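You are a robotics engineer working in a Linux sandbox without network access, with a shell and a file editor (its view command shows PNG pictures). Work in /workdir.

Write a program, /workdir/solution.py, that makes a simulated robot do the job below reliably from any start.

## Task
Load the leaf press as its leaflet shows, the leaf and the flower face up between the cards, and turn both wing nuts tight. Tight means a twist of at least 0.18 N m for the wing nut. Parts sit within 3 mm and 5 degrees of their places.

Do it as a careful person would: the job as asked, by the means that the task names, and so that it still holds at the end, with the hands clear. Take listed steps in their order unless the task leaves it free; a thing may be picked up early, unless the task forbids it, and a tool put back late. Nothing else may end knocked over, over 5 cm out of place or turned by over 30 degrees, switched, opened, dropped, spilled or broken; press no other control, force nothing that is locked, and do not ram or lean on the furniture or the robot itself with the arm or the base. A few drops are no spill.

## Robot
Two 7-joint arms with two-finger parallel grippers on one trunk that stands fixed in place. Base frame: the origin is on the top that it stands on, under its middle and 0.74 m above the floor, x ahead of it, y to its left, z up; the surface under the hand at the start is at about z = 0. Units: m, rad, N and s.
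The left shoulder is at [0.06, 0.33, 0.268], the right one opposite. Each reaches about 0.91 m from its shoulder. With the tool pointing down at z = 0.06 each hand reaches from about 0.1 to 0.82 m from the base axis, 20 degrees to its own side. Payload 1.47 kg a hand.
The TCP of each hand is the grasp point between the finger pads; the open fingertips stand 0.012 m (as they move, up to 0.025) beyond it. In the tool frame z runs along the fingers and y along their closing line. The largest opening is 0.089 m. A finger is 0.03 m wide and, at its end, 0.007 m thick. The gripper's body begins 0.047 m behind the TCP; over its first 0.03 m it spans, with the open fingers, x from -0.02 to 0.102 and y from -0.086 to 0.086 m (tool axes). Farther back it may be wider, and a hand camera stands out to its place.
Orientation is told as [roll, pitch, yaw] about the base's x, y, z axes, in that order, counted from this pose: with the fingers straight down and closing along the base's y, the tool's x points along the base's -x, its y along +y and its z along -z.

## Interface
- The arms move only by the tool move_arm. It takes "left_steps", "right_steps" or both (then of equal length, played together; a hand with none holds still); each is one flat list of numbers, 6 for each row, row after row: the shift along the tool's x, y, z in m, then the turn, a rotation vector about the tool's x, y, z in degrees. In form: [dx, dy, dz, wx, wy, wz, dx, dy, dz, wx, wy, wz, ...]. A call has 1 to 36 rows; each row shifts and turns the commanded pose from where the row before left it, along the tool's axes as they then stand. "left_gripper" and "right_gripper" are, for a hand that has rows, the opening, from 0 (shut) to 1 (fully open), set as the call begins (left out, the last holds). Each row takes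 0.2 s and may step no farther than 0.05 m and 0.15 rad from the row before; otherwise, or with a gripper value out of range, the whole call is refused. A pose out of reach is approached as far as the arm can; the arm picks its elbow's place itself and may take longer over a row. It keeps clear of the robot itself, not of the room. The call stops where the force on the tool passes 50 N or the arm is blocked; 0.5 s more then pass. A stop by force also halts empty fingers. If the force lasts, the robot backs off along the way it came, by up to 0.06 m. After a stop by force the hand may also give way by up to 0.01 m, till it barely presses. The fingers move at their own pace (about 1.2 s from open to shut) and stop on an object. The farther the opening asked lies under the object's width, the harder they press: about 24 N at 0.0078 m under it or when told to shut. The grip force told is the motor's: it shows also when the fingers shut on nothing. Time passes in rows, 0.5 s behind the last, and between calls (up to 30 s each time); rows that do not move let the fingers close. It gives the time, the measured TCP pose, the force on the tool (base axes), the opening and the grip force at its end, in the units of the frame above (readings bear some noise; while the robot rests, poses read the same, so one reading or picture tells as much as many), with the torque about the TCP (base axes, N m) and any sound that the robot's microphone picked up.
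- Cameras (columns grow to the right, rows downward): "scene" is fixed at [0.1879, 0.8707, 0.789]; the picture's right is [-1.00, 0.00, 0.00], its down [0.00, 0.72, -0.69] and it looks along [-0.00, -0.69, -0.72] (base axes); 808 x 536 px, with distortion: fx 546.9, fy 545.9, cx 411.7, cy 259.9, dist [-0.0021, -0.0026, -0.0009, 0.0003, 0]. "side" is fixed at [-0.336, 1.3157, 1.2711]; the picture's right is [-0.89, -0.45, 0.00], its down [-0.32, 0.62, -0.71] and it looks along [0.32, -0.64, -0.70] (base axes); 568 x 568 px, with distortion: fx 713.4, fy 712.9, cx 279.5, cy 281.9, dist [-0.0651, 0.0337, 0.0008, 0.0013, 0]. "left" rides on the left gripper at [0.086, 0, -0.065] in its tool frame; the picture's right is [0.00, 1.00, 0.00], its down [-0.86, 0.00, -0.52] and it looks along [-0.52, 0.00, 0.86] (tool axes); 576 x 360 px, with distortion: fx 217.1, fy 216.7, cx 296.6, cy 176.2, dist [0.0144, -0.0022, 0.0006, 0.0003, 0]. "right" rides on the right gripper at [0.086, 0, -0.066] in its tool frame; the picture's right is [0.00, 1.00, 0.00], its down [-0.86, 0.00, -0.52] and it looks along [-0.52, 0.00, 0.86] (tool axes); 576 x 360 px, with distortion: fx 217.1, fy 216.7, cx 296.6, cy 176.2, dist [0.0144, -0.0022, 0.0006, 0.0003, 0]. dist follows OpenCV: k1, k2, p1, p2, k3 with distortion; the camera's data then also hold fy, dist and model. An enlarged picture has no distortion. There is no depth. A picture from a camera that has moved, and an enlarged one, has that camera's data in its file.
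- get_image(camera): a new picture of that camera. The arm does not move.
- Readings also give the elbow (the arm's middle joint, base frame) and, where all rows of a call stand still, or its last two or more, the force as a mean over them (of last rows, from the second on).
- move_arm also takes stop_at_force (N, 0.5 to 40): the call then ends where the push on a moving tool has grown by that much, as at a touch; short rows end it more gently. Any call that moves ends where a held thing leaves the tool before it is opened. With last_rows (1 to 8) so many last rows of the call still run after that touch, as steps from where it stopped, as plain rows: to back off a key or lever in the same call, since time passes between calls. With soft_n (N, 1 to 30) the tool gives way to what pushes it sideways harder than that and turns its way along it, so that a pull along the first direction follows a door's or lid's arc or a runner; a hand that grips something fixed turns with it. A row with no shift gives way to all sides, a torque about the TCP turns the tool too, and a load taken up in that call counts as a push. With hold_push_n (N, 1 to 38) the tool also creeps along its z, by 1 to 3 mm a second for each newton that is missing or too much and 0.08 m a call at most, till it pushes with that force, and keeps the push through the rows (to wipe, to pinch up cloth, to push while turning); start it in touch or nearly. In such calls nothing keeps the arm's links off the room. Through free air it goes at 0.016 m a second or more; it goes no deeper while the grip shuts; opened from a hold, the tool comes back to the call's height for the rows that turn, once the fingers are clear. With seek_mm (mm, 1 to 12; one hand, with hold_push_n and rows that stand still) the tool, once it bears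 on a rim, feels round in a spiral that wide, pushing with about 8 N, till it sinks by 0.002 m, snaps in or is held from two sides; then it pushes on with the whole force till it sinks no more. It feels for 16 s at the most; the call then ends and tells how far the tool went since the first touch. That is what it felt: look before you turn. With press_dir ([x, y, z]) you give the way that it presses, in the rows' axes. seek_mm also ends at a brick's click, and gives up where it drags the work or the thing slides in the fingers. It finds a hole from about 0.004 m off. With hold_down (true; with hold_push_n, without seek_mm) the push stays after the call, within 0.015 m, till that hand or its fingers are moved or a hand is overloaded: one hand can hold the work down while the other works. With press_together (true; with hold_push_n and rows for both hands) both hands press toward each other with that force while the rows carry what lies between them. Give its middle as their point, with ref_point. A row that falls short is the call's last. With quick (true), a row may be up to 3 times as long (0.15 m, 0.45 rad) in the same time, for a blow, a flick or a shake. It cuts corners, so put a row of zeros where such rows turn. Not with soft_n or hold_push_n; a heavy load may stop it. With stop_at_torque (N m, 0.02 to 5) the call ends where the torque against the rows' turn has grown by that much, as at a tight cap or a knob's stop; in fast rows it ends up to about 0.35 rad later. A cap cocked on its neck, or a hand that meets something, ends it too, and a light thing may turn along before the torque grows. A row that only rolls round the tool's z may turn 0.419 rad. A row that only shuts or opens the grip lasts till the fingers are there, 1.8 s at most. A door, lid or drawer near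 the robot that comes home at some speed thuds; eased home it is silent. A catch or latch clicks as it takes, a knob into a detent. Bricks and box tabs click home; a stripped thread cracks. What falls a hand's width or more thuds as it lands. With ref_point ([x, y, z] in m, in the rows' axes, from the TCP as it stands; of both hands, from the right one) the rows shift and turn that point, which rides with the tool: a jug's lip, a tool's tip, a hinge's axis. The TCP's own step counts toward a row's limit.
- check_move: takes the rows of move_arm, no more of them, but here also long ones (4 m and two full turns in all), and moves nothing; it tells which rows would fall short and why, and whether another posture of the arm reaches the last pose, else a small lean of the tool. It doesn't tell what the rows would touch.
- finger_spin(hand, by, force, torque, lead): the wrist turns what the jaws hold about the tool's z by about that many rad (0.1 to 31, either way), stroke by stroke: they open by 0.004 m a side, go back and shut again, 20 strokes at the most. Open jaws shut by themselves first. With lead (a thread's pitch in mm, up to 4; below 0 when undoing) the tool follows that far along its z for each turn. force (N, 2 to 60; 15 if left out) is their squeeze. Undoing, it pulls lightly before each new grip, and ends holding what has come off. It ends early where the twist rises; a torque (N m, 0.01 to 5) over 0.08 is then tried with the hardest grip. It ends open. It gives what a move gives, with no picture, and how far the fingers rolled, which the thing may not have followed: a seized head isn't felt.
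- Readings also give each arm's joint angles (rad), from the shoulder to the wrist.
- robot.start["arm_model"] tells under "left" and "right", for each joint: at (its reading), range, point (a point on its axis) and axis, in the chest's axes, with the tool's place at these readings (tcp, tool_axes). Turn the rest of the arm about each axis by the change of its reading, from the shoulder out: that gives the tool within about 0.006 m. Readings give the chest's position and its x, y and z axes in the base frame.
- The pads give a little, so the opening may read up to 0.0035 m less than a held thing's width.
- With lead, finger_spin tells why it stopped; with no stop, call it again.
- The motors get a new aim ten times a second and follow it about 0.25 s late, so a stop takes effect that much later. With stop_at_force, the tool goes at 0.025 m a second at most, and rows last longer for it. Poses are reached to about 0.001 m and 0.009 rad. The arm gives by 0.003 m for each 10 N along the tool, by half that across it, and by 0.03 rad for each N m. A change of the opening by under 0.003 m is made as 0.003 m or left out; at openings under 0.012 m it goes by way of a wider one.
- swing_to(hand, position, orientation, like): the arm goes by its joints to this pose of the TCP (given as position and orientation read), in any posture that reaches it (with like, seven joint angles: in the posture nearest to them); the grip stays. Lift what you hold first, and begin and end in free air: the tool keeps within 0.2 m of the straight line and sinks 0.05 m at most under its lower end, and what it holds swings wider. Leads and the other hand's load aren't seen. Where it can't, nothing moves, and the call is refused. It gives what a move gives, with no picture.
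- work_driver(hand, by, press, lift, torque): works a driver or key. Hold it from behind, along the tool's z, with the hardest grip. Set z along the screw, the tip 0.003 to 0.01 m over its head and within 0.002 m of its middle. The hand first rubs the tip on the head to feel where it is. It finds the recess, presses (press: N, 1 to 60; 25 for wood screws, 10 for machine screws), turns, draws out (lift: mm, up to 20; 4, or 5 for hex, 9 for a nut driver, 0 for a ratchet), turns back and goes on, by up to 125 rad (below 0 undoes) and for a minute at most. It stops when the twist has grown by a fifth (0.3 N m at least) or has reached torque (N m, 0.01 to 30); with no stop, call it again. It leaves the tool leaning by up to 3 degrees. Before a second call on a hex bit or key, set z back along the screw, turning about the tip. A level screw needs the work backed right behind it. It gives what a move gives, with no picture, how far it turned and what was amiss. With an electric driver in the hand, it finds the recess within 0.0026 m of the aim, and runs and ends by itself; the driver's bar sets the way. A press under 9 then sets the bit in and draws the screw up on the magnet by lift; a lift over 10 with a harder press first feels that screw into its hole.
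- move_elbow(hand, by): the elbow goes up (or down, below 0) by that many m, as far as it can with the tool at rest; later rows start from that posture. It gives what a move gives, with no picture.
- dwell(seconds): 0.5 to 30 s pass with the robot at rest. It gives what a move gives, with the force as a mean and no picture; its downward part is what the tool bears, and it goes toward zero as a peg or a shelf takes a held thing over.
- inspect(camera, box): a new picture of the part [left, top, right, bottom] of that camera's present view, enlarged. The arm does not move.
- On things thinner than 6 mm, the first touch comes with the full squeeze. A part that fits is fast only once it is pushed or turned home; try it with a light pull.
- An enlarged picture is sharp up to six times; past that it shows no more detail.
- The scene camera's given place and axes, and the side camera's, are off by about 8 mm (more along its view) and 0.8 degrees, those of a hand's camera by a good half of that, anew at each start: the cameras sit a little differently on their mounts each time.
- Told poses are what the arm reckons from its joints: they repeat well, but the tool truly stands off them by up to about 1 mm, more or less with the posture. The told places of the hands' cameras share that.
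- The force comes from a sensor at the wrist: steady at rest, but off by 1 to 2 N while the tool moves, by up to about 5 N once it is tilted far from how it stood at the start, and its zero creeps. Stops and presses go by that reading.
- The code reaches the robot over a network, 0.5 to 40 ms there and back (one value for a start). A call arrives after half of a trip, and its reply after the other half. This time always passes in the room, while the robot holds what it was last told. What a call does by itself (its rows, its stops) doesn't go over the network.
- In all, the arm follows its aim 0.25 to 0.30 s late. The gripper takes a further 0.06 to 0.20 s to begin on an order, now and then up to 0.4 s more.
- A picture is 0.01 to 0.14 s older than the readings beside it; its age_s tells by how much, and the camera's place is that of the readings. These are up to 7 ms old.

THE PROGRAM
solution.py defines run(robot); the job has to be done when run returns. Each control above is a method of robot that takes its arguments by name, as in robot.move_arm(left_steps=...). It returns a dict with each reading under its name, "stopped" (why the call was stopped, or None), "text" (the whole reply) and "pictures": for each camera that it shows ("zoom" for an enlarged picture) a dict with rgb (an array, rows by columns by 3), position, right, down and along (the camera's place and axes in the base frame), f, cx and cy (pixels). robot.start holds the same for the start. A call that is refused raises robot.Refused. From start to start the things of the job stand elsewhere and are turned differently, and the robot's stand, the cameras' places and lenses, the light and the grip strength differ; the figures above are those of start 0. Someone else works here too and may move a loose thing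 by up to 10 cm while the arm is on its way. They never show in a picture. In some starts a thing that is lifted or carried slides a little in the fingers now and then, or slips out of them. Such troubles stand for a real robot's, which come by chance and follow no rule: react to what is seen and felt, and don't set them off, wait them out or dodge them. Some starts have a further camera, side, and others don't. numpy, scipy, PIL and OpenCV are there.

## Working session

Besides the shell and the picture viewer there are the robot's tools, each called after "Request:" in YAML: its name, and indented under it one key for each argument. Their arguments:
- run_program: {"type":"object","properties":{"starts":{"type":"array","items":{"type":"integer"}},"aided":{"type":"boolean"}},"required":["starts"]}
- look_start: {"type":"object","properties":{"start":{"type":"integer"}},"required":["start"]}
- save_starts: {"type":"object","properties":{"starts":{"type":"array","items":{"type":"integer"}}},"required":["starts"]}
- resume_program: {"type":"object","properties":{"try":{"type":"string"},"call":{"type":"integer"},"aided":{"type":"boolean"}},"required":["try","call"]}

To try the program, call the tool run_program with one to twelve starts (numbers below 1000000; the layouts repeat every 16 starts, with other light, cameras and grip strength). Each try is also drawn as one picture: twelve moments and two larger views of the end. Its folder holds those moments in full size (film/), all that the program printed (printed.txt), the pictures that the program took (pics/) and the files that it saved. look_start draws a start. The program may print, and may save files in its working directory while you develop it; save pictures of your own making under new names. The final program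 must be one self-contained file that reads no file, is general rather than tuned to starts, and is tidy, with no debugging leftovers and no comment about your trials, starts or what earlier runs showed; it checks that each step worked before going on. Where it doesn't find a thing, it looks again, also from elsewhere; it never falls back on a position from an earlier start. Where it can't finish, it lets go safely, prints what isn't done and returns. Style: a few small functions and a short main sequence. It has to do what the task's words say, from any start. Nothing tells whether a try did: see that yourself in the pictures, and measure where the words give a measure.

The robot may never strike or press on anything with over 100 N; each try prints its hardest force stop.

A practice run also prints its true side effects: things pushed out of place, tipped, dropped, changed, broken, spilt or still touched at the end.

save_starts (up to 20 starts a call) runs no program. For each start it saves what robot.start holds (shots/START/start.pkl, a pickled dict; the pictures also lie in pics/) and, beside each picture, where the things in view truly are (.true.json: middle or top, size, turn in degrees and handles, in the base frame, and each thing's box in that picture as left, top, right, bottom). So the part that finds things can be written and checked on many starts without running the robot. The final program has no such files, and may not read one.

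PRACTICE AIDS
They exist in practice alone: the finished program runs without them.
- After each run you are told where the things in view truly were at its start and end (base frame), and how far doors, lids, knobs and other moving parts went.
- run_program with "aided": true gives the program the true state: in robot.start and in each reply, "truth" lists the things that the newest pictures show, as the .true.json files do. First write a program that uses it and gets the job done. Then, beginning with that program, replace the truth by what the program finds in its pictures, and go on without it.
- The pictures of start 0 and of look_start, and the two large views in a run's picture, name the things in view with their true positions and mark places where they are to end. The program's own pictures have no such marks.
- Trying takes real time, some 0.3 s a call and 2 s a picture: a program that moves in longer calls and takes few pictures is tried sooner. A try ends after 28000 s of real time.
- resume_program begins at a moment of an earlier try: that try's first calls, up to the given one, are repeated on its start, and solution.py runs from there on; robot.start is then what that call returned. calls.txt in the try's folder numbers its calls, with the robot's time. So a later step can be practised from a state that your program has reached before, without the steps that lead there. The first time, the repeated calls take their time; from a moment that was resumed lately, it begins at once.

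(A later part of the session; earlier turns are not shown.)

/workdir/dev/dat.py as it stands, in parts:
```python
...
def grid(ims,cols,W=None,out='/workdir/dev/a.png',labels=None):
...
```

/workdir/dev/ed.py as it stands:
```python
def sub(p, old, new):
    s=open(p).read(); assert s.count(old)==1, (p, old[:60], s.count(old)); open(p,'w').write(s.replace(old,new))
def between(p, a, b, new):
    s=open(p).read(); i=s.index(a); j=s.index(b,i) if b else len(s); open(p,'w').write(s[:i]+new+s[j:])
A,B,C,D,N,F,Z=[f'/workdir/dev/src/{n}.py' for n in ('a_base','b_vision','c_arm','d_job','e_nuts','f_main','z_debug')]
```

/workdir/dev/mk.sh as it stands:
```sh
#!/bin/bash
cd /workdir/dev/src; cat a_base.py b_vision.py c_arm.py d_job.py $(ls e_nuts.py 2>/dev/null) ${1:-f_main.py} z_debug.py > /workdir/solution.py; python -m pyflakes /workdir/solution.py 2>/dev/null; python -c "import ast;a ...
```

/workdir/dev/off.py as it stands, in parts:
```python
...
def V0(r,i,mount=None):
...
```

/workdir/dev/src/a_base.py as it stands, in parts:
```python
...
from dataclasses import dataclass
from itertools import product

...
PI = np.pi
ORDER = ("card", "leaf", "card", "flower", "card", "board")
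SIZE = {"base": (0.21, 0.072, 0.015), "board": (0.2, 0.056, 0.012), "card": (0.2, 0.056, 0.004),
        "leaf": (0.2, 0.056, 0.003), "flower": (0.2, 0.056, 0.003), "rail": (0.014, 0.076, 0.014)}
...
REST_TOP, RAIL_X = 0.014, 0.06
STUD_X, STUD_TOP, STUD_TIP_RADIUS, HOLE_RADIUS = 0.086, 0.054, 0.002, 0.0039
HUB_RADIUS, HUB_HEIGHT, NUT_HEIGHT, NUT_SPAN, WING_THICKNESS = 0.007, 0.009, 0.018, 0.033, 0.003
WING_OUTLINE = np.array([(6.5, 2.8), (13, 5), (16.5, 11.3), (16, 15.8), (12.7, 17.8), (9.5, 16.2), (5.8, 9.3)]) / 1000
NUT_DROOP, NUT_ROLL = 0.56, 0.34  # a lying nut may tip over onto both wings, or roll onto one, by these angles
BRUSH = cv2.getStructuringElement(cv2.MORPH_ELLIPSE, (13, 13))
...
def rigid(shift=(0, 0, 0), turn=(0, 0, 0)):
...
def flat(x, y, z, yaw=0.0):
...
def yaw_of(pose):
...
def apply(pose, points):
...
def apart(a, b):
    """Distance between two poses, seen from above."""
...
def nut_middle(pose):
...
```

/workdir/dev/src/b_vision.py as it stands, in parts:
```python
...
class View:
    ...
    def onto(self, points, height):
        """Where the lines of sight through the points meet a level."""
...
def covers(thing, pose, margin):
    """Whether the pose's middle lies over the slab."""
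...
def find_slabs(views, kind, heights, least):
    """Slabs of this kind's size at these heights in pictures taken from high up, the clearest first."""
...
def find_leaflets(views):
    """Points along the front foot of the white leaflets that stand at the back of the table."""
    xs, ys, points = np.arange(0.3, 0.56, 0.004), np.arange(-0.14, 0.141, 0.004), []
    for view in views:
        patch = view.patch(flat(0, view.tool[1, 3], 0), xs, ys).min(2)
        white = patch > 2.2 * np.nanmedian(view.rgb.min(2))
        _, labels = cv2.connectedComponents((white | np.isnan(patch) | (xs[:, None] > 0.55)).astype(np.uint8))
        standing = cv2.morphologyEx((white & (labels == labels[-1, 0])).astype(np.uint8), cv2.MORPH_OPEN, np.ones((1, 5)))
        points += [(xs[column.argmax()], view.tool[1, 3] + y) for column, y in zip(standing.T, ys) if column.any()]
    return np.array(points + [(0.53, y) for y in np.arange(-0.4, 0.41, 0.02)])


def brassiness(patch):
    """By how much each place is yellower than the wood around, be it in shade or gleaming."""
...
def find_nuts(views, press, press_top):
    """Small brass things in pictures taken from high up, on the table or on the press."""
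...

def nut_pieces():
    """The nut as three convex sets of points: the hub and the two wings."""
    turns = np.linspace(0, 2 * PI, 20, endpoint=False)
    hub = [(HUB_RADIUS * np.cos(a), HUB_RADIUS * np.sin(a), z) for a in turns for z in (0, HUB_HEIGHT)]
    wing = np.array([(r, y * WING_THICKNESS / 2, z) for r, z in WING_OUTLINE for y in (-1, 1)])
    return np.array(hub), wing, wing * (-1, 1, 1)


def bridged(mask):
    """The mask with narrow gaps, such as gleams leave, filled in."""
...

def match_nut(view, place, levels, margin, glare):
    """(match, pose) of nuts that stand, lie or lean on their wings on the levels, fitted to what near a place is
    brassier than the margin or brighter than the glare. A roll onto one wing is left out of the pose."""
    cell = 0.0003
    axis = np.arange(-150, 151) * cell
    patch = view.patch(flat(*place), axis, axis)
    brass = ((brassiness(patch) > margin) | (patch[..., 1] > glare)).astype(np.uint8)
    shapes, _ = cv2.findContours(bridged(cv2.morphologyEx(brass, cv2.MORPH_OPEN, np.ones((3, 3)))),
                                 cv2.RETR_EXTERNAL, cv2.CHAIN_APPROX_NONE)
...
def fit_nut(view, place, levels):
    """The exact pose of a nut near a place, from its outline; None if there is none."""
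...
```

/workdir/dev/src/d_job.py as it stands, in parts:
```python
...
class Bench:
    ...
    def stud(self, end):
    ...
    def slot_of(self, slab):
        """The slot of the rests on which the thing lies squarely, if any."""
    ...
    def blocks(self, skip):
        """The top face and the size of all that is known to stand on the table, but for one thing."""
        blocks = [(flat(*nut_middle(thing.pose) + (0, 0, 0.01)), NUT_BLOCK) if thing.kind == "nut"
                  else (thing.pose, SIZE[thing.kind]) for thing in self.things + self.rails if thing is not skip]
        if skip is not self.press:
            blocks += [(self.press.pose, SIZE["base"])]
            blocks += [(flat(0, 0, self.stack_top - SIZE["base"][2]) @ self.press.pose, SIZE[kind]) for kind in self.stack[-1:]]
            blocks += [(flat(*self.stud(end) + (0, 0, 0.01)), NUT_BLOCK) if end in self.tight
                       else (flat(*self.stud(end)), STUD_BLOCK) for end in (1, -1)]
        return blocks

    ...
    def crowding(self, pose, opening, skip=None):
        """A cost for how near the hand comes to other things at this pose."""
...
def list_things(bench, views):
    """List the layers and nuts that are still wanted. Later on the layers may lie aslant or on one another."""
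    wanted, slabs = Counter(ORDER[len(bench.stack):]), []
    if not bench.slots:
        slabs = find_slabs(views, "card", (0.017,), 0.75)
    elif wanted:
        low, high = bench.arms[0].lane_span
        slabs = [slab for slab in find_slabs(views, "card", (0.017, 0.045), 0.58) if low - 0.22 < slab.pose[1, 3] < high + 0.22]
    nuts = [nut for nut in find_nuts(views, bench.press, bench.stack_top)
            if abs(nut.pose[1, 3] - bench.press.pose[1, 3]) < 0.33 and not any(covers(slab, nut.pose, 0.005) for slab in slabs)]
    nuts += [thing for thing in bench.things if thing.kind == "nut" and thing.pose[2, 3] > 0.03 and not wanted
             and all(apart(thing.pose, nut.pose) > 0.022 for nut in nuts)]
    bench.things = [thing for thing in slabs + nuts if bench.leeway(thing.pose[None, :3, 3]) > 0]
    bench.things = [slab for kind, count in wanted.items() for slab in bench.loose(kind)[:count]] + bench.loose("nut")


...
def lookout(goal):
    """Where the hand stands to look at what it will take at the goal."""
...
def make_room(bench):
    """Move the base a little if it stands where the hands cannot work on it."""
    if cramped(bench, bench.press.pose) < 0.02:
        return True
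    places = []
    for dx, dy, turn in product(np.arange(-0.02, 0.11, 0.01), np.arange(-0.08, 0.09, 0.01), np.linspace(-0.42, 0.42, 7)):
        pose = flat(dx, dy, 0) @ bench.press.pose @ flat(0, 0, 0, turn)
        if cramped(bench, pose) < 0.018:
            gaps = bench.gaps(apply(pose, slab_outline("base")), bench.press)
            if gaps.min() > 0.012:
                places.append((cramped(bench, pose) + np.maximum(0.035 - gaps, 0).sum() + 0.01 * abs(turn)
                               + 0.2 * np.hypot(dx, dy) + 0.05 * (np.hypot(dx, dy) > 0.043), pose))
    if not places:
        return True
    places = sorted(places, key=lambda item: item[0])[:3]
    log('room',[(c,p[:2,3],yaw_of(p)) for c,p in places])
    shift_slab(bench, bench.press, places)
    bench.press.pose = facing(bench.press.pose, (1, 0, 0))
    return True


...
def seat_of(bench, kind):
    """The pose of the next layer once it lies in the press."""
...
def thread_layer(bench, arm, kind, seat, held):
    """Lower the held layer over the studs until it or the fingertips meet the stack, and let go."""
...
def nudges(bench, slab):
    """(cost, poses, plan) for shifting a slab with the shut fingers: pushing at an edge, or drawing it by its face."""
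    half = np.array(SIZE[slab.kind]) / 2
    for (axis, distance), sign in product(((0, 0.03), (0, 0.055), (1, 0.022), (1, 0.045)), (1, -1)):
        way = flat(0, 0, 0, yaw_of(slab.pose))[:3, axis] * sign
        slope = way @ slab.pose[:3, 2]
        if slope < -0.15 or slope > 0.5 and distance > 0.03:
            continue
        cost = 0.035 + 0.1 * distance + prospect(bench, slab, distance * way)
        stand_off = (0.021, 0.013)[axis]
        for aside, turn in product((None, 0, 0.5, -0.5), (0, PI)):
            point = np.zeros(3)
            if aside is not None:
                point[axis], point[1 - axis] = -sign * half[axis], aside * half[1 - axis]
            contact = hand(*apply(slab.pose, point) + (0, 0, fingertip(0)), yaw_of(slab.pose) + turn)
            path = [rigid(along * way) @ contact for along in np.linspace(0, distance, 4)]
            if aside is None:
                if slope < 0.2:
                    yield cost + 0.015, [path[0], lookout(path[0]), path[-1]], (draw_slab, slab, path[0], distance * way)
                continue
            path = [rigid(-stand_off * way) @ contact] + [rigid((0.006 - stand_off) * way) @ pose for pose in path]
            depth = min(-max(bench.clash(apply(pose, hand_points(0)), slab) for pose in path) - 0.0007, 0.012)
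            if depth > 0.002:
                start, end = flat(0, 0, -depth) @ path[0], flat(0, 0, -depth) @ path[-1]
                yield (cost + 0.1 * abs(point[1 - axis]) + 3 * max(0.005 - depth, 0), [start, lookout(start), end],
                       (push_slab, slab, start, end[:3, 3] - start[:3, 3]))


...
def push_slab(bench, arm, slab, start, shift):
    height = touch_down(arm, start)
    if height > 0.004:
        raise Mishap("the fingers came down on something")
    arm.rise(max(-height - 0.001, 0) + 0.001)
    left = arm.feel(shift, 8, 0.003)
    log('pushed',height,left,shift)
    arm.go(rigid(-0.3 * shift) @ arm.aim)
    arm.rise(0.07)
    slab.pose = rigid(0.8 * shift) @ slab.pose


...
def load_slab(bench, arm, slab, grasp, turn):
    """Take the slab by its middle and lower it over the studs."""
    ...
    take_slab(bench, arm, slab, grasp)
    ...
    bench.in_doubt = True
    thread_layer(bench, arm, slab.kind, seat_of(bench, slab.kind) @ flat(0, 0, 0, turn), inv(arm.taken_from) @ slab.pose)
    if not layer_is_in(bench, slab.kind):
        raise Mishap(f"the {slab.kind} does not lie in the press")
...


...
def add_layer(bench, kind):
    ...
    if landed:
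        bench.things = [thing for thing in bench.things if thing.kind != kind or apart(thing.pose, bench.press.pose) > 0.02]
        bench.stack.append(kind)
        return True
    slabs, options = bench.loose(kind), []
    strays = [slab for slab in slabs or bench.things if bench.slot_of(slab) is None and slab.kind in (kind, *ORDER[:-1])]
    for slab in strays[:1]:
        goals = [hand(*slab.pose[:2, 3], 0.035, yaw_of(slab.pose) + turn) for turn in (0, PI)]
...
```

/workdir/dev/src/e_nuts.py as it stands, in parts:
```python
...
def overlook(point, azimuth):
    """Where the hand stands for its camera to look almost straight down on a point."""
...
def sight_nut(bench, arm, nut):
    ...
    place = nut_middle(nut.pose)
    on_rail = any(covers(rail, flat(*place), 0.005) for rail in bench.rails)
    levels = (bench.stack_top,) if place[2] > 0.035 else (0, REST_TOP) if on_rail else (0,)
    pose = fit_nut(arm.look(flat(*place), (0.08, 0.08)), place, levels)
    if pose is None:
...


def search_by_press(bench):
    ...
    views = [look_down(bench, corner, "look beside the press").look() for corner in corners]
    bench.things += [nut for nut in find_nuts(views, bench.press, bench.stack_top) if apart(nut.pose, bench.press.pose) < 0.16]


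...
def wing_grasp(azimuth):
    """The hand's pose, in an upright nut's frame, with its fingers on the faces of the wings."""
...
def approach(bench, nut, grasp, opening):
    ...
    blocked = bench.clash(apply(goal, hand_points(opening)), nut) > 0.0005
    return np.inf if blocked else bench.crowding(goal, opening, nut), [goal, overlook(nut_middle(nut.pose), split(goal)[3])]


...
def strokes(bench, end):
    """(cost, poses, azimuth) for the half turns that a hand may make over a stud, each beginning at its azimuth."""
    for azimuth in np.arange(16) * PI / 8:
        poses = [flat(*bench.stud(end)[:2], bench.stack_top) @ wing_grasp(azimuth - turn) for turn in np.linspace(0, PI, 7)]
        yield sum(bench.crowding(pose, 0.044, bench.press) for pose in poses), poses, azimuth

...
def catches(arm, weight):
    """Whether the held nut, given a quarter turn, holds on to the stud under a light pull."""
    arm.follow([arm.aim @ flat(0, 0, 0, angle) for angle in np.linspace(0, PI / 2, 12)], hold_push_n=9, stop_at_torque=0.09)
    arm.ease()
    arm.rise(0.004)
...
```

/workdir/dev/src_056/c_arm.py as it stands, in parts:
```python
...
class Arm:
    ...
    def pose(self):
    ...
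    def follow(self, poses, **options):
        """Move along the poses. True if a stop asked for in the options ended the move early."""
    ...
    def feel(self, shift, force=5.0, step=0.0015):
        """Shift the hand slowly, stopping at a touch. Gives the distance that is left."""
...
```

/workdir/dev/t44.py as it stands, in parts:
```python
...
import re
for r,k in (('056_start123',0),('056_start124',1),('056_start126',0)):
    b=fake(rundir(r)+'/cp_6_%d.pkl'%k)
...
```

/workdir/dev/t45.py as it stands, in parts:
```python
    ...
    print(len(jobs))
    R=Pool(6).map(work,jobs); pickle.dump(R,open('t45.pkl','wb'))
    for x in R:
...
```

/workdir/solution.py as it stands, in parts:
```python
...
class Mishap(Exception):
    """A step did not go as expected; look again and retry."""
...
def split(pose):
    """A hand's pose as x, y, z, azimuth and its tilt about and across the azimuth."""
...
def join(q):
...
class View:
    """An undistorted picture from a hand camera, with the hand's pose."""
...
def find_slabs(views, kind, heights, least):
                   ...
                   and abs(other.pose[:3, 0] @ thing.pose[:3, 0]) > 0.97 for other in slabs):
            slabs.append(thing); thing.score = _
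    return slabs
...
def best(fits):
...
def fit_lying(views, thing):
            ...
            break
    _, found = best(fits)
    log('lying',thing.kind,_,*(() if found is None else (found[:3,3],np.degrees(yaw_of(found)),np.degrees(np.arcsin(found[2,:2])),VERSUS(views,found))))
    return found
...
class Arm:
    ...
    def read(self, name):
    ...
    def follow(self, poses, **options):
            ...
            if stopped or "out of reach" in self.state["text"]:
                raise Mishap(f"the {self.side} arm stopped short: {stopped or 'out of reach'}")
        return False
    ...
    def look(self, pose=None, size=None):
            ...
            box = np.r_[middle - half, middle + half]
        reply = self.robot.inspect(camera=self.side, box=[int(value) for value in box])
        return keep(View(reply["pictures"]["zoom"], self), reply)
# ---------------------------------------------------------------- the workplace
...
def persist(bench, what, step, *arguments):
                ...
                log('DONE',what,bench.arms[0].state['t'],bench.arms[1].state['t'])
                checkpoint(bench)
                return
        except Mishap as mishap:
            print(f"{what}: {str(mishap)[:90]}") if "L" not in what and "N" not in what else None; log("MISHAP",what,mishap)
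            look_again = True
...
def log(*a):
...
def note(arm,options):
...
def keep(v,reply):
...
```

```bash
cd /workdir/dev && sed -i 's/R=Pool(6).map(work,jobs)/jobs=[j for k,j in enumerate(jobs) if (j[2]>0.62 and (k%3==0 or j[2]<0.83)) or 0.1<j[2]<=0.62 or k%12==0]; print(len(jobs),flush=True); R=Pool(2).map(work,jobs,4)/' t45.py && (OMP_NUM_THREADS=1 OPENBLAS_NUM_THREADS=1 nohup python t45.py > t45.out 2>&1 &) ; cat > final.py <<'E'
"""Build the tidy solution from the parts, without the practice logging."""
import re, ast
parts=[open(f'/workdir/dev/src/{n}.py').read().strip('\n') for n in ('a_base','b_vision','c_arm','d_job','e_nuts','f_main')]
s='\n\n\n'.join(parts)+'\n'
def sub(old,new):
    global s
    assert s.count(old)==1,(old,s.count(old)); s=s.replace(old,new)
s=re.sub(r'(?m)^\s*(log|note|checkpoint)\(.*\)\n','',s)
sub('; thing.score = _','')
sub('''        reply = self.robot.inspect(camera=self.side, box=[int(value) for value in box])
        return keep(View(reply["pictures"]["zoom"], self), reply)''','''        reply = self.robot.inspect(camera=self.side, box=[int(value) for value in box])
        return View(reply["pictures"]["zoom"], self)''')
sub('''; log("MISHAP",what,mishap)''','')
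sub('''    _, found = best(fits)
    return found''','''    return best(fits)[1]''')
for w in ('log(','note(','keep(','checkpoint','TRUTH','VERSUS','truth','pickle','open('): assert not re.search(r'(?<![\w.])'+re.escape(w),s),w
ast.parse(s); open('/workdir/solution.py','w').write(s)
E
python - <<'E'
import sys; sys.path.insert(0,'/workdir/dev')
from ed import *
sub(D,'''print(f"{what}: {str(mishap)[:90]}") if "L" not in what and "N" not in what else None; log''','''print(f"{what}: {mishap}; looking again"); log''')
sub(C,'''raise Mishap(f"the {self.side} arm stopped short: {stopped or 'out of reach'}")''','''raise Mishap(f"the {self.side} arm stopped short ({stopped.split(';')[0].split(': ')[-1] or 'out of reach'})")''')
E
python final.py && python -m pyflakes ../solution.py; python -m pycodestyle --max-line-length=130 ../solution.py 2>&1 | head; awk 'length>125{print FILENAME":"FNR": "length}' ../solution.py; wc -l ../solution.py
```

```text
python3.13: No module named pycodestyle
../solution.py:493: 134
../solution.py:568: 126
../solution.py:732: 128
../solution.py:837: 128
../solution.py:839: 128
../solution.py:1299: 127
1561 ../solution.py
python3.13: No module named pyflakes
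```

```bash
cd /workdir/dev && cat > lint.py <<'E'
import ast,re,builtins
s=open('/workdir/solution.py').read(); t=ast.parse(s)
used={n.id for n in ast.walk(t) if isinstance(n,ast.Name) and isinstance(n.ctx,ast.Load)}|{n.attr for n in ast.walk(t) if isinstance(n,ast.Attribute) and isinstance(n.ctx,ast.Load)}
top=[]
for n in t.body:
    if isinstance(n,(ast.Import,ast.ImportFrom)): top+=[(a.asname or a.name) for a in n.names]
    elif isinstance(n,ast.Assign): top+=[x.id for x in ast.walk(n.targets[0]) if isinstance(x,ast.Name)]
    elif isinstance(n,(ast.FunctionDef,ast.ClassDef)):
        top.append(n.name)
        if isinstance(n,ast.ClassDef): top+=[m.name for m in n.body if isinstance(m,ast.FunctionDef) and m.name[0]!='_']
print('unused top',[x for x in top if x not in used and x!='run'])
for f in ast.walk(t):
    if isinstance(f,ast.FunctionDef):
        st={n.id for n in ast.walk(f) if isinstance(n,ast.Name) and isinstance(n.ctx,ast.Store)}|{a.arg for n in ast.walk(f) if isinstance(n,ast.arguments) for a in n.args+n.kwonlyargs+[x for x in (n.vararg,n.kwarg) if x]}|{n.name for n in ast.walk(f) if isinstance(n,(ast.FunctionDef,ast.ExceptHandler)) and n is not f and n.name}
        ld={n.id for n in ast.walk(f) if isinstance(n,ast.Name) and isinstance(n.ctx,ast.Load)}
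        un=[x for x in st-ld if x not in('_','self')]
        if un: print('unused in',f.name,un)
        if f in t.body:
            und=[x for x in ld-st if x not in top and not hasattr(builtins,x)]
            if und: print('undefined in',f.name,und)
        if f.end_lineno-f.lineno>32: print('long',f.name,f.end_lineno-f.lineno)
attrs={n.attr for n in ast.walk(t) if isinstance(n,ast.Attribute) and isinstance(n.ctx,ast.Store)}
print('unused attrs',attrs-used)
for i,l in enumerate(s.split('\n'),1):
    if len(l)>120: print(i,len(l),l.strip()[:70])
E
python lint.py; sleep 300; cat t45.out
```

```text
unused top ['NUT_HEIGHT']
long match_nut 34
unused in push_slab ['bench', 'left']
unused in draw_slab ['bench']
unused in restage ['arm']
unused attrs set()
408 122 standing = cv2.morphologyEx((white & (labels == labels[-1, 0])).astype
487 123 options={"initial_simplex": np.vstack([rough, rough + np.eye(3)]), "xa
493 134 match, pose = best([fit for limits in ((0.11, 255), (0.06, 255), (0.11
568 126 raise Mishap(f"the {self.side} arm stopped short ({stopped.split(';')[
732 128 blocks += [(flat(0, 0, self.stack_top - SIZE["base"][2]) @ self.press.
837 128 slabs = [slab for slab in find_slabs(views, "card", (0.017, 0.045), 0.
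839 128 if abs(nut.pose[1, 3] - bench.press.pose[1, 3]) < 0.33 and not any(cov
1044 121 for dx, dy, turn in product(np.arange(-0.02, 0.11, 0.01), np.arange(-0
1161 121 yield cost + 0.015, [path[0], lookout(path[0]), path[-1]], (draw_slab,
1212 121 thread_layer(bench, arm, slab.kind, seat_of(bench, slab.kind) @ flat(0
1249 124 bench.things = [thing for thing in bench.things if thing.kind != kind 
1253 121 strays = [slab for slab in slabs or bench.things if bench.slot_of(slab
1299 127 bench.things += [nut for nut in find_nuts(views, bench.press, bench.st
1343 124 return np.inf if blocked else bench.crowding(goal, opening, nut), [goa
1407 124 poses = [flat(*bench.stud(end)[:2], bench.stack_top) @ wing_grasp(azim
1442 124 arm.follow([arm.aim @ flat(0, 0, 0, angle) for angle in np.linspace(0,
447
185
051_start107 152 0.80→0.83 (0.11, 230) z 1.00→1.00 dp 0.2 da 0 (0, [0.046, 0.064])
051_start107 153 0.74→0.78 (0.11, 230) z 1.00→1.00 dp 0.4 da 0 (0, [0.046, 0.064])
051_start107 161 0.65→0.23 (0.06, 255) z -0.53→1.00 dp 15.6 da 122 (90, [-0.005, 0.019])
051_start94 172 0.61→0.64 (0.06, 255) z 0.00→0.00 dp 4.8 da 14 (122, [-0.005, 0.017])
051_start94 209 0.80→0.89 (0.11, 255) z -0.53→0.00 dp 0.5 da 32 (90, [0.04, 0.065])
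056_start126 210 0.57→0.70 (0.06, 255) z -0.53→0.00 dp 2.3 da 34 None
058_start120 7 0.81→0.89 (0.11, 255) z -0.53→0.00 dp 0.5 da 32 (90, [0.04, 0.064])
058_start120 15 0.82→0.89 (0.11, 255) z -0.53→0.00 dp 0.5 da 32 (90, [0.04, 0.064])
058_start120 40 0.82→0.89 (0.11, 255) z -0.53→0.00 dp 0.4 da 32 (90, [0.04, 0.064])
058_start120 53 0.82→0.89 (0.11, 255) z -0.53→0.00 dp 0.4 da 32 (90, [0.04, 0.064])
058_start120 61 0.82→0.89 (0.11, 255) z -0.53→0.00 dp 0.3 da 32 (90, [0.04, 0.064])
058_start120 87 0.59→0.87 (0.11, 230) z 1.00→0.00 dp 1.8 da 90 (90, [0.04, 0.064])
2.9047152918738286
```

```bash
cd /workdir/dev && python - <<'E'
import sys,time; sys.path.insert(0,'/workdir/dev')
from off import *
ims=[]
for r,i,p in (('056_start126',210,(0.241,0.045,0.052)),('056_start126',211,(0.241,0.015,0.052)),('056_start126',199,(0.33,0.031,0.007)),('051_start107',161,None),('051_start94',172,None)):
    ims.append(V0(r,i).rgb)
    if p: fit_nut(V0(r,i),np.array(p),(0,0.045))
grid(ims,3,500)
E
grep -A1 -E '^pic (161|160|162)$' ../runs/051_start107/log.txt
```

```text
nut 0.7414 [0.2301 0.0218 0.007 ] -80.03 [-0.9849 -0.1731  0.    ]
nut 0.8069 [0.2308 0.0232 0.007 ] -75.04 [-0.9661 -0.2581  0.    ]
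nut 0.8843 [0.325  0.0383 0.007 ] 51.42 [ 0.7818 -0.6236  0.    ]
pic 160
survey nut 0.00(171,81,0) nut 0.00(192,-61,36) base 0.00(197,-60,-75)
--
pic 161
nut 0.6463 [0.1753 0.0831 0.0557] -58.53 [-0.7226 -0.4423 -0.5312]
pic 162
stud 0.8893 0.1 -0.5
```

View /workdir/dev/a.png

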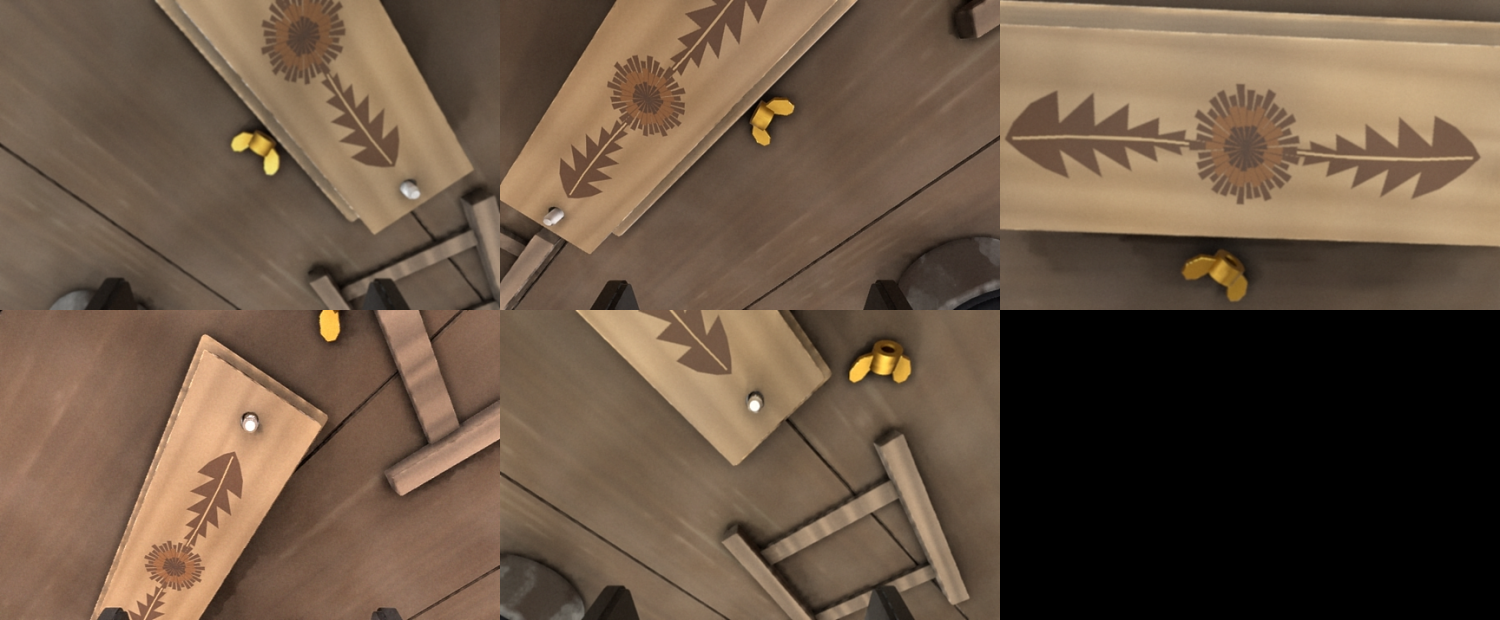

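```bash
cd /workdir/dev && cat > e10.py <<'E'
from ed import *
sub(N,'''    on_rail = any(covers(rail, flat(*place), 0.005) for rail in bench.rails)
    levels = (bench.stack_top,) if place[2] > 0.035 else (0, REST_TOP) if on_rail else (0,)
''','''    supports = [(REST_TOP, rail, 0.005) for rail in bench.rails] + [(bench.stack_top, bench.press, 0.015)]
    levels = {0} | {level for level, thing, margin in supports if covers(thing, flat(*place), margin)}
''')
sub(A,'HUB_RADIUS, HUB_HEIGHT, NUT_HEIGHT, NUT_SPAN, WING_THICKNESS = 0.007, 0.009, 0.018, 0.033, 0.003','HUB_RADIUS, HUB_HEIGHT, NUT_SPAN, WING_THICKNESS = 0.007, 0.009, 0.033, 0.003')
between(B,'def match_nut',None,'''def brass_mask(patch, margin, glare):
    """The shapes that are brassier than the margin or brighter than the glare, filled in."""
    brass = ((brassiness(patch) > margin) | (patch[..., 1] > glare)).astype(np.uint8)
    shapes, _ = cv2.findContours(bridged(cv2.morphologyEx(brass, cv2.MORPH_OPEN, np.ones((3, 3)))),
                                 cv2.RETR_EXTERNAL, cv2.CHAIN_APPROX_NONE)
    filled = cv2.drawContours(np.zeros(brass.shape, np.float32), shapes, -1, 1, cv2.FILLED)
    return cv2.GaussianBlur(filled, None, 1.5)


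def nut_stencil(view, place, pose):
    """On the fine grid about a place: positive within the outline of a nut at the pose, negative on a rim around it."""
    drawn = np.zeros([len(FINE_AXIS)] * 2, np.uint8)
    for piece in nut_pieces():
        pixels = (view.onto(apply(pose, piece), place[2])[:, 1::-1] - place[1::-1] - FINE_AXIS[0]) / FINE_CELL
        cv2.fillConvexPoly(drawn, cv2.convexHull(np.round(pixels * 16).astype(np.int32)), 1, shift=4)
    drawn = bridged(drawn)
    return (2.0 * drawn - cv2.dilate(drawn, BRUSH)) / max(drawn.sum(), 1)


def match_nut(view, place, mask, level, tip, roll):
    """(match, pose) of the nut on a level, so tipped and rolled, that fits the mask best. The pose omits the roll."""
    def placed(x):
        middle = view.onto(place + (x[0] / 1000, x[1] / 1000, 0), level + HUB_RADIUS)
        return flat(*middle, x[2] / 20) @ rigid(turn=(tip, 0, 0)) @ flat(0, 0, -HUB_RADIUS, roll)

    turns = np.arange(0, 2 * PI if tip else PI, PI / 12) * 20
    remoteness = 4 * np.hypot(*np.meshgrid(FINE_AXIS, FINE_AXIS))
    scores = np.array([cv2.filter2D(mask, -1, nut_stencil(view, place, placed((0, 0, turn)))[70:-70, 70:-70],
                                    borderType=cv2.BORDER_CONSTANT) for turn in turns]) - remoteness
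    k, i, j = np.unravel_index(scores.argmax(), scores.shape)
    rough = np.array([FINE_AXIS[i] * 1000, FINE_AXIS[j] * 1000, turns[k]])
    options = {"initial_simplex": np.vstack([rough, rough + np.eye(3)]), "xatol": 0.05, "fatol": 1e-3}
    result = minimize(lambda x: -(nut_stencil(view, place, placed(x)) * mask).sum(), rough,
                      method="Nelder-Mead", options=options)
    return -result.fun - remoteness[i, j], placed(result.x) @ flat(0, 0, 0, -roll)


def fit_nut(view, place, levels):
    """The exact pose of a nut near a place, on one of the levels, from its outline; None if there is none."""
    patch = view.patch(flat(*place), FINE_AXIS, FINE_AXIS)
    masks = [brass_mask(patch, margin, glare) for margin, glare in ((0.11, 255), (0.06, 255), (0.11, 230))]
    attitudes = ((0, 0), (PI / 2 + NUT_DROOP, 0), (PI / 2, 0), (PI / 2, NUT_ROLL), (PI / 2, -NUT_ROLL))
    fits = [match_nut(view, place, mask, level, *attitude)
            for mask, level, attitude in product(masks, levels, attitudes) if mask.sum() > 500]
    log('nut',*([(m,p[:3,3],np.degrees(yaw_of(p)),p[:3,2]) for m,p in [best(fits)]][0] if fits else (0,)))
    return best(fits + [(0.62, None)])[1]
''')
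sub(B,'def nut_pieces():','@cache\ndef nut_pieces():')
sub(A,'from itertools import product','from functools import cache\nfrom itertools import product')
sub(A,'BRUSH = ','FINE_CELL = 0.0003\nFINE_AXIS = np.arange(-150, 151) * FINE_CELL\nBRUSH = ')
sub(B,'''        standing = cv2.morphologyEx((white & (labels == labels[-1, 0])).astype(np.uint8), cv2.MORPH_OPEN, np.ones((1, 5)))
''','''        standing = (white & (labels == labels[-1, 0])).astype(np.uint8)
        standing = cv2.morphologyEx(standing, cv2.MORPH_OPEN, np.ones((1, 5)))
''')
sub(C,'''                raise Mishap(f"the {self.side} arm stopped short ({stopped.split(';')[0].split(': ')[-1] or 'out of reach'})")''',
'''                reason = stopped.split(";")[0].split(": ")[-1] or "out of reach"
                raise Mishap(f"the {self.side} arm stopped short ({reason})")''')
sub(D,'''            blocks += [(flat(0, 0, self.stack_top - SIZE["base"][2]) @ self.press.pose, SIZE[kind]) for kind in self.stack[-1:]]
''','''            top = flat(0, 0, self.stack_top - SIZE["base"][2]) @ self.press.pose
            blocks += [(top, SIZE[kind]) for kind in self.stack[-1:]]
''')
sub(D,'''        slabs = [slab for slab in find_slabs(views, "card", (0.017, 0.045), 0.58) if low - 0.22 < slab.pose[1, 3] < high + 0.22]
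    nuts = [nut for nut in find_nuts(views, bench.press, bench.stack_top)
            if abs(nut.pose[1, 3] - bench.press.pose[1, 3]) < 0.33 and not any(covers(slab, nut.pose, 0.005) for slab in slabs)]
''','''        slabs = [slab for slab in find_slabs(views, "card", (0.017, 0.045), 0.58)
                 if low - 0.22 < slab.pose[1, 3] < high + 0.22]
    nuts = [nut for nut in find_nuts(views, bench.press, bench.stack_top)
            if abs(nut.pose[1, 3] - bench.press.pose[1, 3]) < 0.33
            and not any(covers(slab, nut.pose, 0.005) for slab in slabs)]
''')
sub(D,'''    for dx, dy, turn in product(np.arange(-0.02, 0.11, 0.01), np.arange(-0.08, 0.09, 0.01), np.linspace(-0.42, 0.42, 7)):
''','''    turns = np.linspace(-0.42, 0.42, 7)
    for dx, dy, turn in product(np.arange(-0.02, 0.11, 0.01), np.arange(-0.08, 0.09, 0.01), turns):
''')
sub(D,'''                    yield cost + 0.015, [path[0], lookout(path[0]), path[-1]], (draw_slab, slab, path[0], distance * way)
''','''                    yield (cost + 0.015, [path[0], lookout(path[0]), path[-1]],
                           (draw_slab, slab, path[0], distance * way))
''')
sub(D,'''    thread_layer(bench, arm, slab.kind, seat_of(bench, slab.kind) @ flat(0, 0, 0, turn), inv(arm.taken_from) @ slab.pose)
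''','''    held = inv(arm.taken_from) @ slab.pose
    thread_layer(bench, arm, slab.kind, seat_of(bench, slab.kind) @ flat(0, 0, 0, turn), held)
''')
sub(D,'''        bench.things = [thing for thing in bench.things if thing.kind != kind or apart(thing.pose, bench.press.pose) > 0.02]
''','''        bench.things = [thing for thing in bench.things
                        if thing.kind != kind or apart(thing.pose, bench.press.pose) > 0.02]
''')
sub(D,'''    strays = [slab for slab in slabs or bench.things if bench.slot_of(slab) is None and slab.kind in (kind, *ORDER[:-1])]
''','''    strays = [slab for slab in slabs or bench.things
              if bench.slot_of(slab) is None and slab.kind in (kind, *ORDER[:-1])]
''')
sub(D,'''    left = arm.feel(shift, 8, 0.003)
    log('pushed',height,left,shift)
''','''    arm.feel(shift, 8, 0.003)
    log('pushed',height,shift)
''')
sub(N,'''    bench.things += [nut for nut in find_nuts(views, bench.press, bench.stack_top) if apart(nut.pose, bench.press.pose) < 0.16]
''','''    nuts = find_nuts(views, bench.press, bench.stack_top)
    bench.things += [nut for nut in nuts if apart(nut.pose, bench.press.pose) < 0.16]
''')
sub(N,'''    return np.inf if blocked else bench.crowding(goal, opening, nut), [goal, overlook(nut_middle(nut.pose), split(goal)[3])]
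''','''    cost = np.inf if blocked else bench.crowding(goal, opening, nut)
    return cost, [goal, overlook(nut_middle(nut.pose), split(goal)[3])]
''')
sub(N,'''    for azimuth in np.arange(16) * PI / 8:
        poses = [flat(*bench.stud(end)[:2], bench.stack_top) @ wing_grasp(azimuth - turn) for turn in np.linspace(0, PI, 7)]
''','''    seat = flat(*bench.stud(end)[:2], bench.stack_top)
    for azimuth in np.arange(16) * PI / 8:
        poses = [seat @ wing_grasp(azimuth - turn) for turn in np.linspace(0, PI, 7)]
''')
sub(N,'''    arm.follow([arm.aim @ flat(0, 0, 0, angle) for angle in np.linspace(0, PI / 2, 12)], hold_push_n=9, stop_at_torque=0.09)
''','''    quarter_turn = [arm.aim @ flat(0, 0, 0, angle) for angle in np.linspace(0, PI / 2, 12)]
    arm.follow(quarter_turn, hold_push_n=9, stop_at_torque=0.09)
''')
E
python e10.py && python final.py && python lint.py; python - <<'E'
import sys,time; sys.path.insert(0,'/workdir/dev')
from off import *
for r,i,p in (('056_start126',210,(0.241,0.045,0.052)),('056_start126',219,(0.261,-0.055,0.052)),('056_start126',216,(0.272,0.047,0.052)),('058_start120',87,(0.1995,-0.0441,0.052)),('056_start124',75,(0.119,-0.106,0.052)),('056_start124',81,(0.2,-0.138,0.052)),('051_start107',152,None)):
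    if p is None: continue
    v=V0(r,i); t=time.time(); patch=v.patch(flat(*p),FINE_AXIS,FINE_AXIS); print([int(brass_mask(patch,*l).sum()) for l in ((0.11, 255), (0.06, 255), (0.11, 230))],end=' '); fit_nut(v,np.array(p),(0,0.045)); print('   %.1f s'%(time.time()-t))
E
```

```text
unused top []
unused in push_slab ['bench']
unused in draw_slab ['bench']
unused in restage ['arm']
unused attrs set()
[2790, 4745, 2790] nut 0.7414 [0.2301 0.0218 0.007 ] -80.03 [-0.9849 -0.1731  0.    ]
   5.9 s
[147, 169, 147] nut 0
   0.0 s
[5660, 6068, 5660] nut 0.7995 [0.276  0.0496 0.045 ] 120.4 [0. 0. 1.]
   5.9 s
[1745, 2402, 3889] nut 0.8697 [ 0.1969 -0.0396  0.052 ] 33.71 [ 0.555  -0.8318  0.    ]
   5.9 s
[0, 0, 27] nut 0
   0.0 s
[3907, 4137, 3907] nut 0.8986 [ 0.193  -0.1361  0.052 ] 84.29 [ 0.995  -0.0995  0.    ]
   5.8 s
```

```bash
cd /workdir && dev/mk.sh && cp -r dev/src dev/src_059
```

```text
(no output)
```

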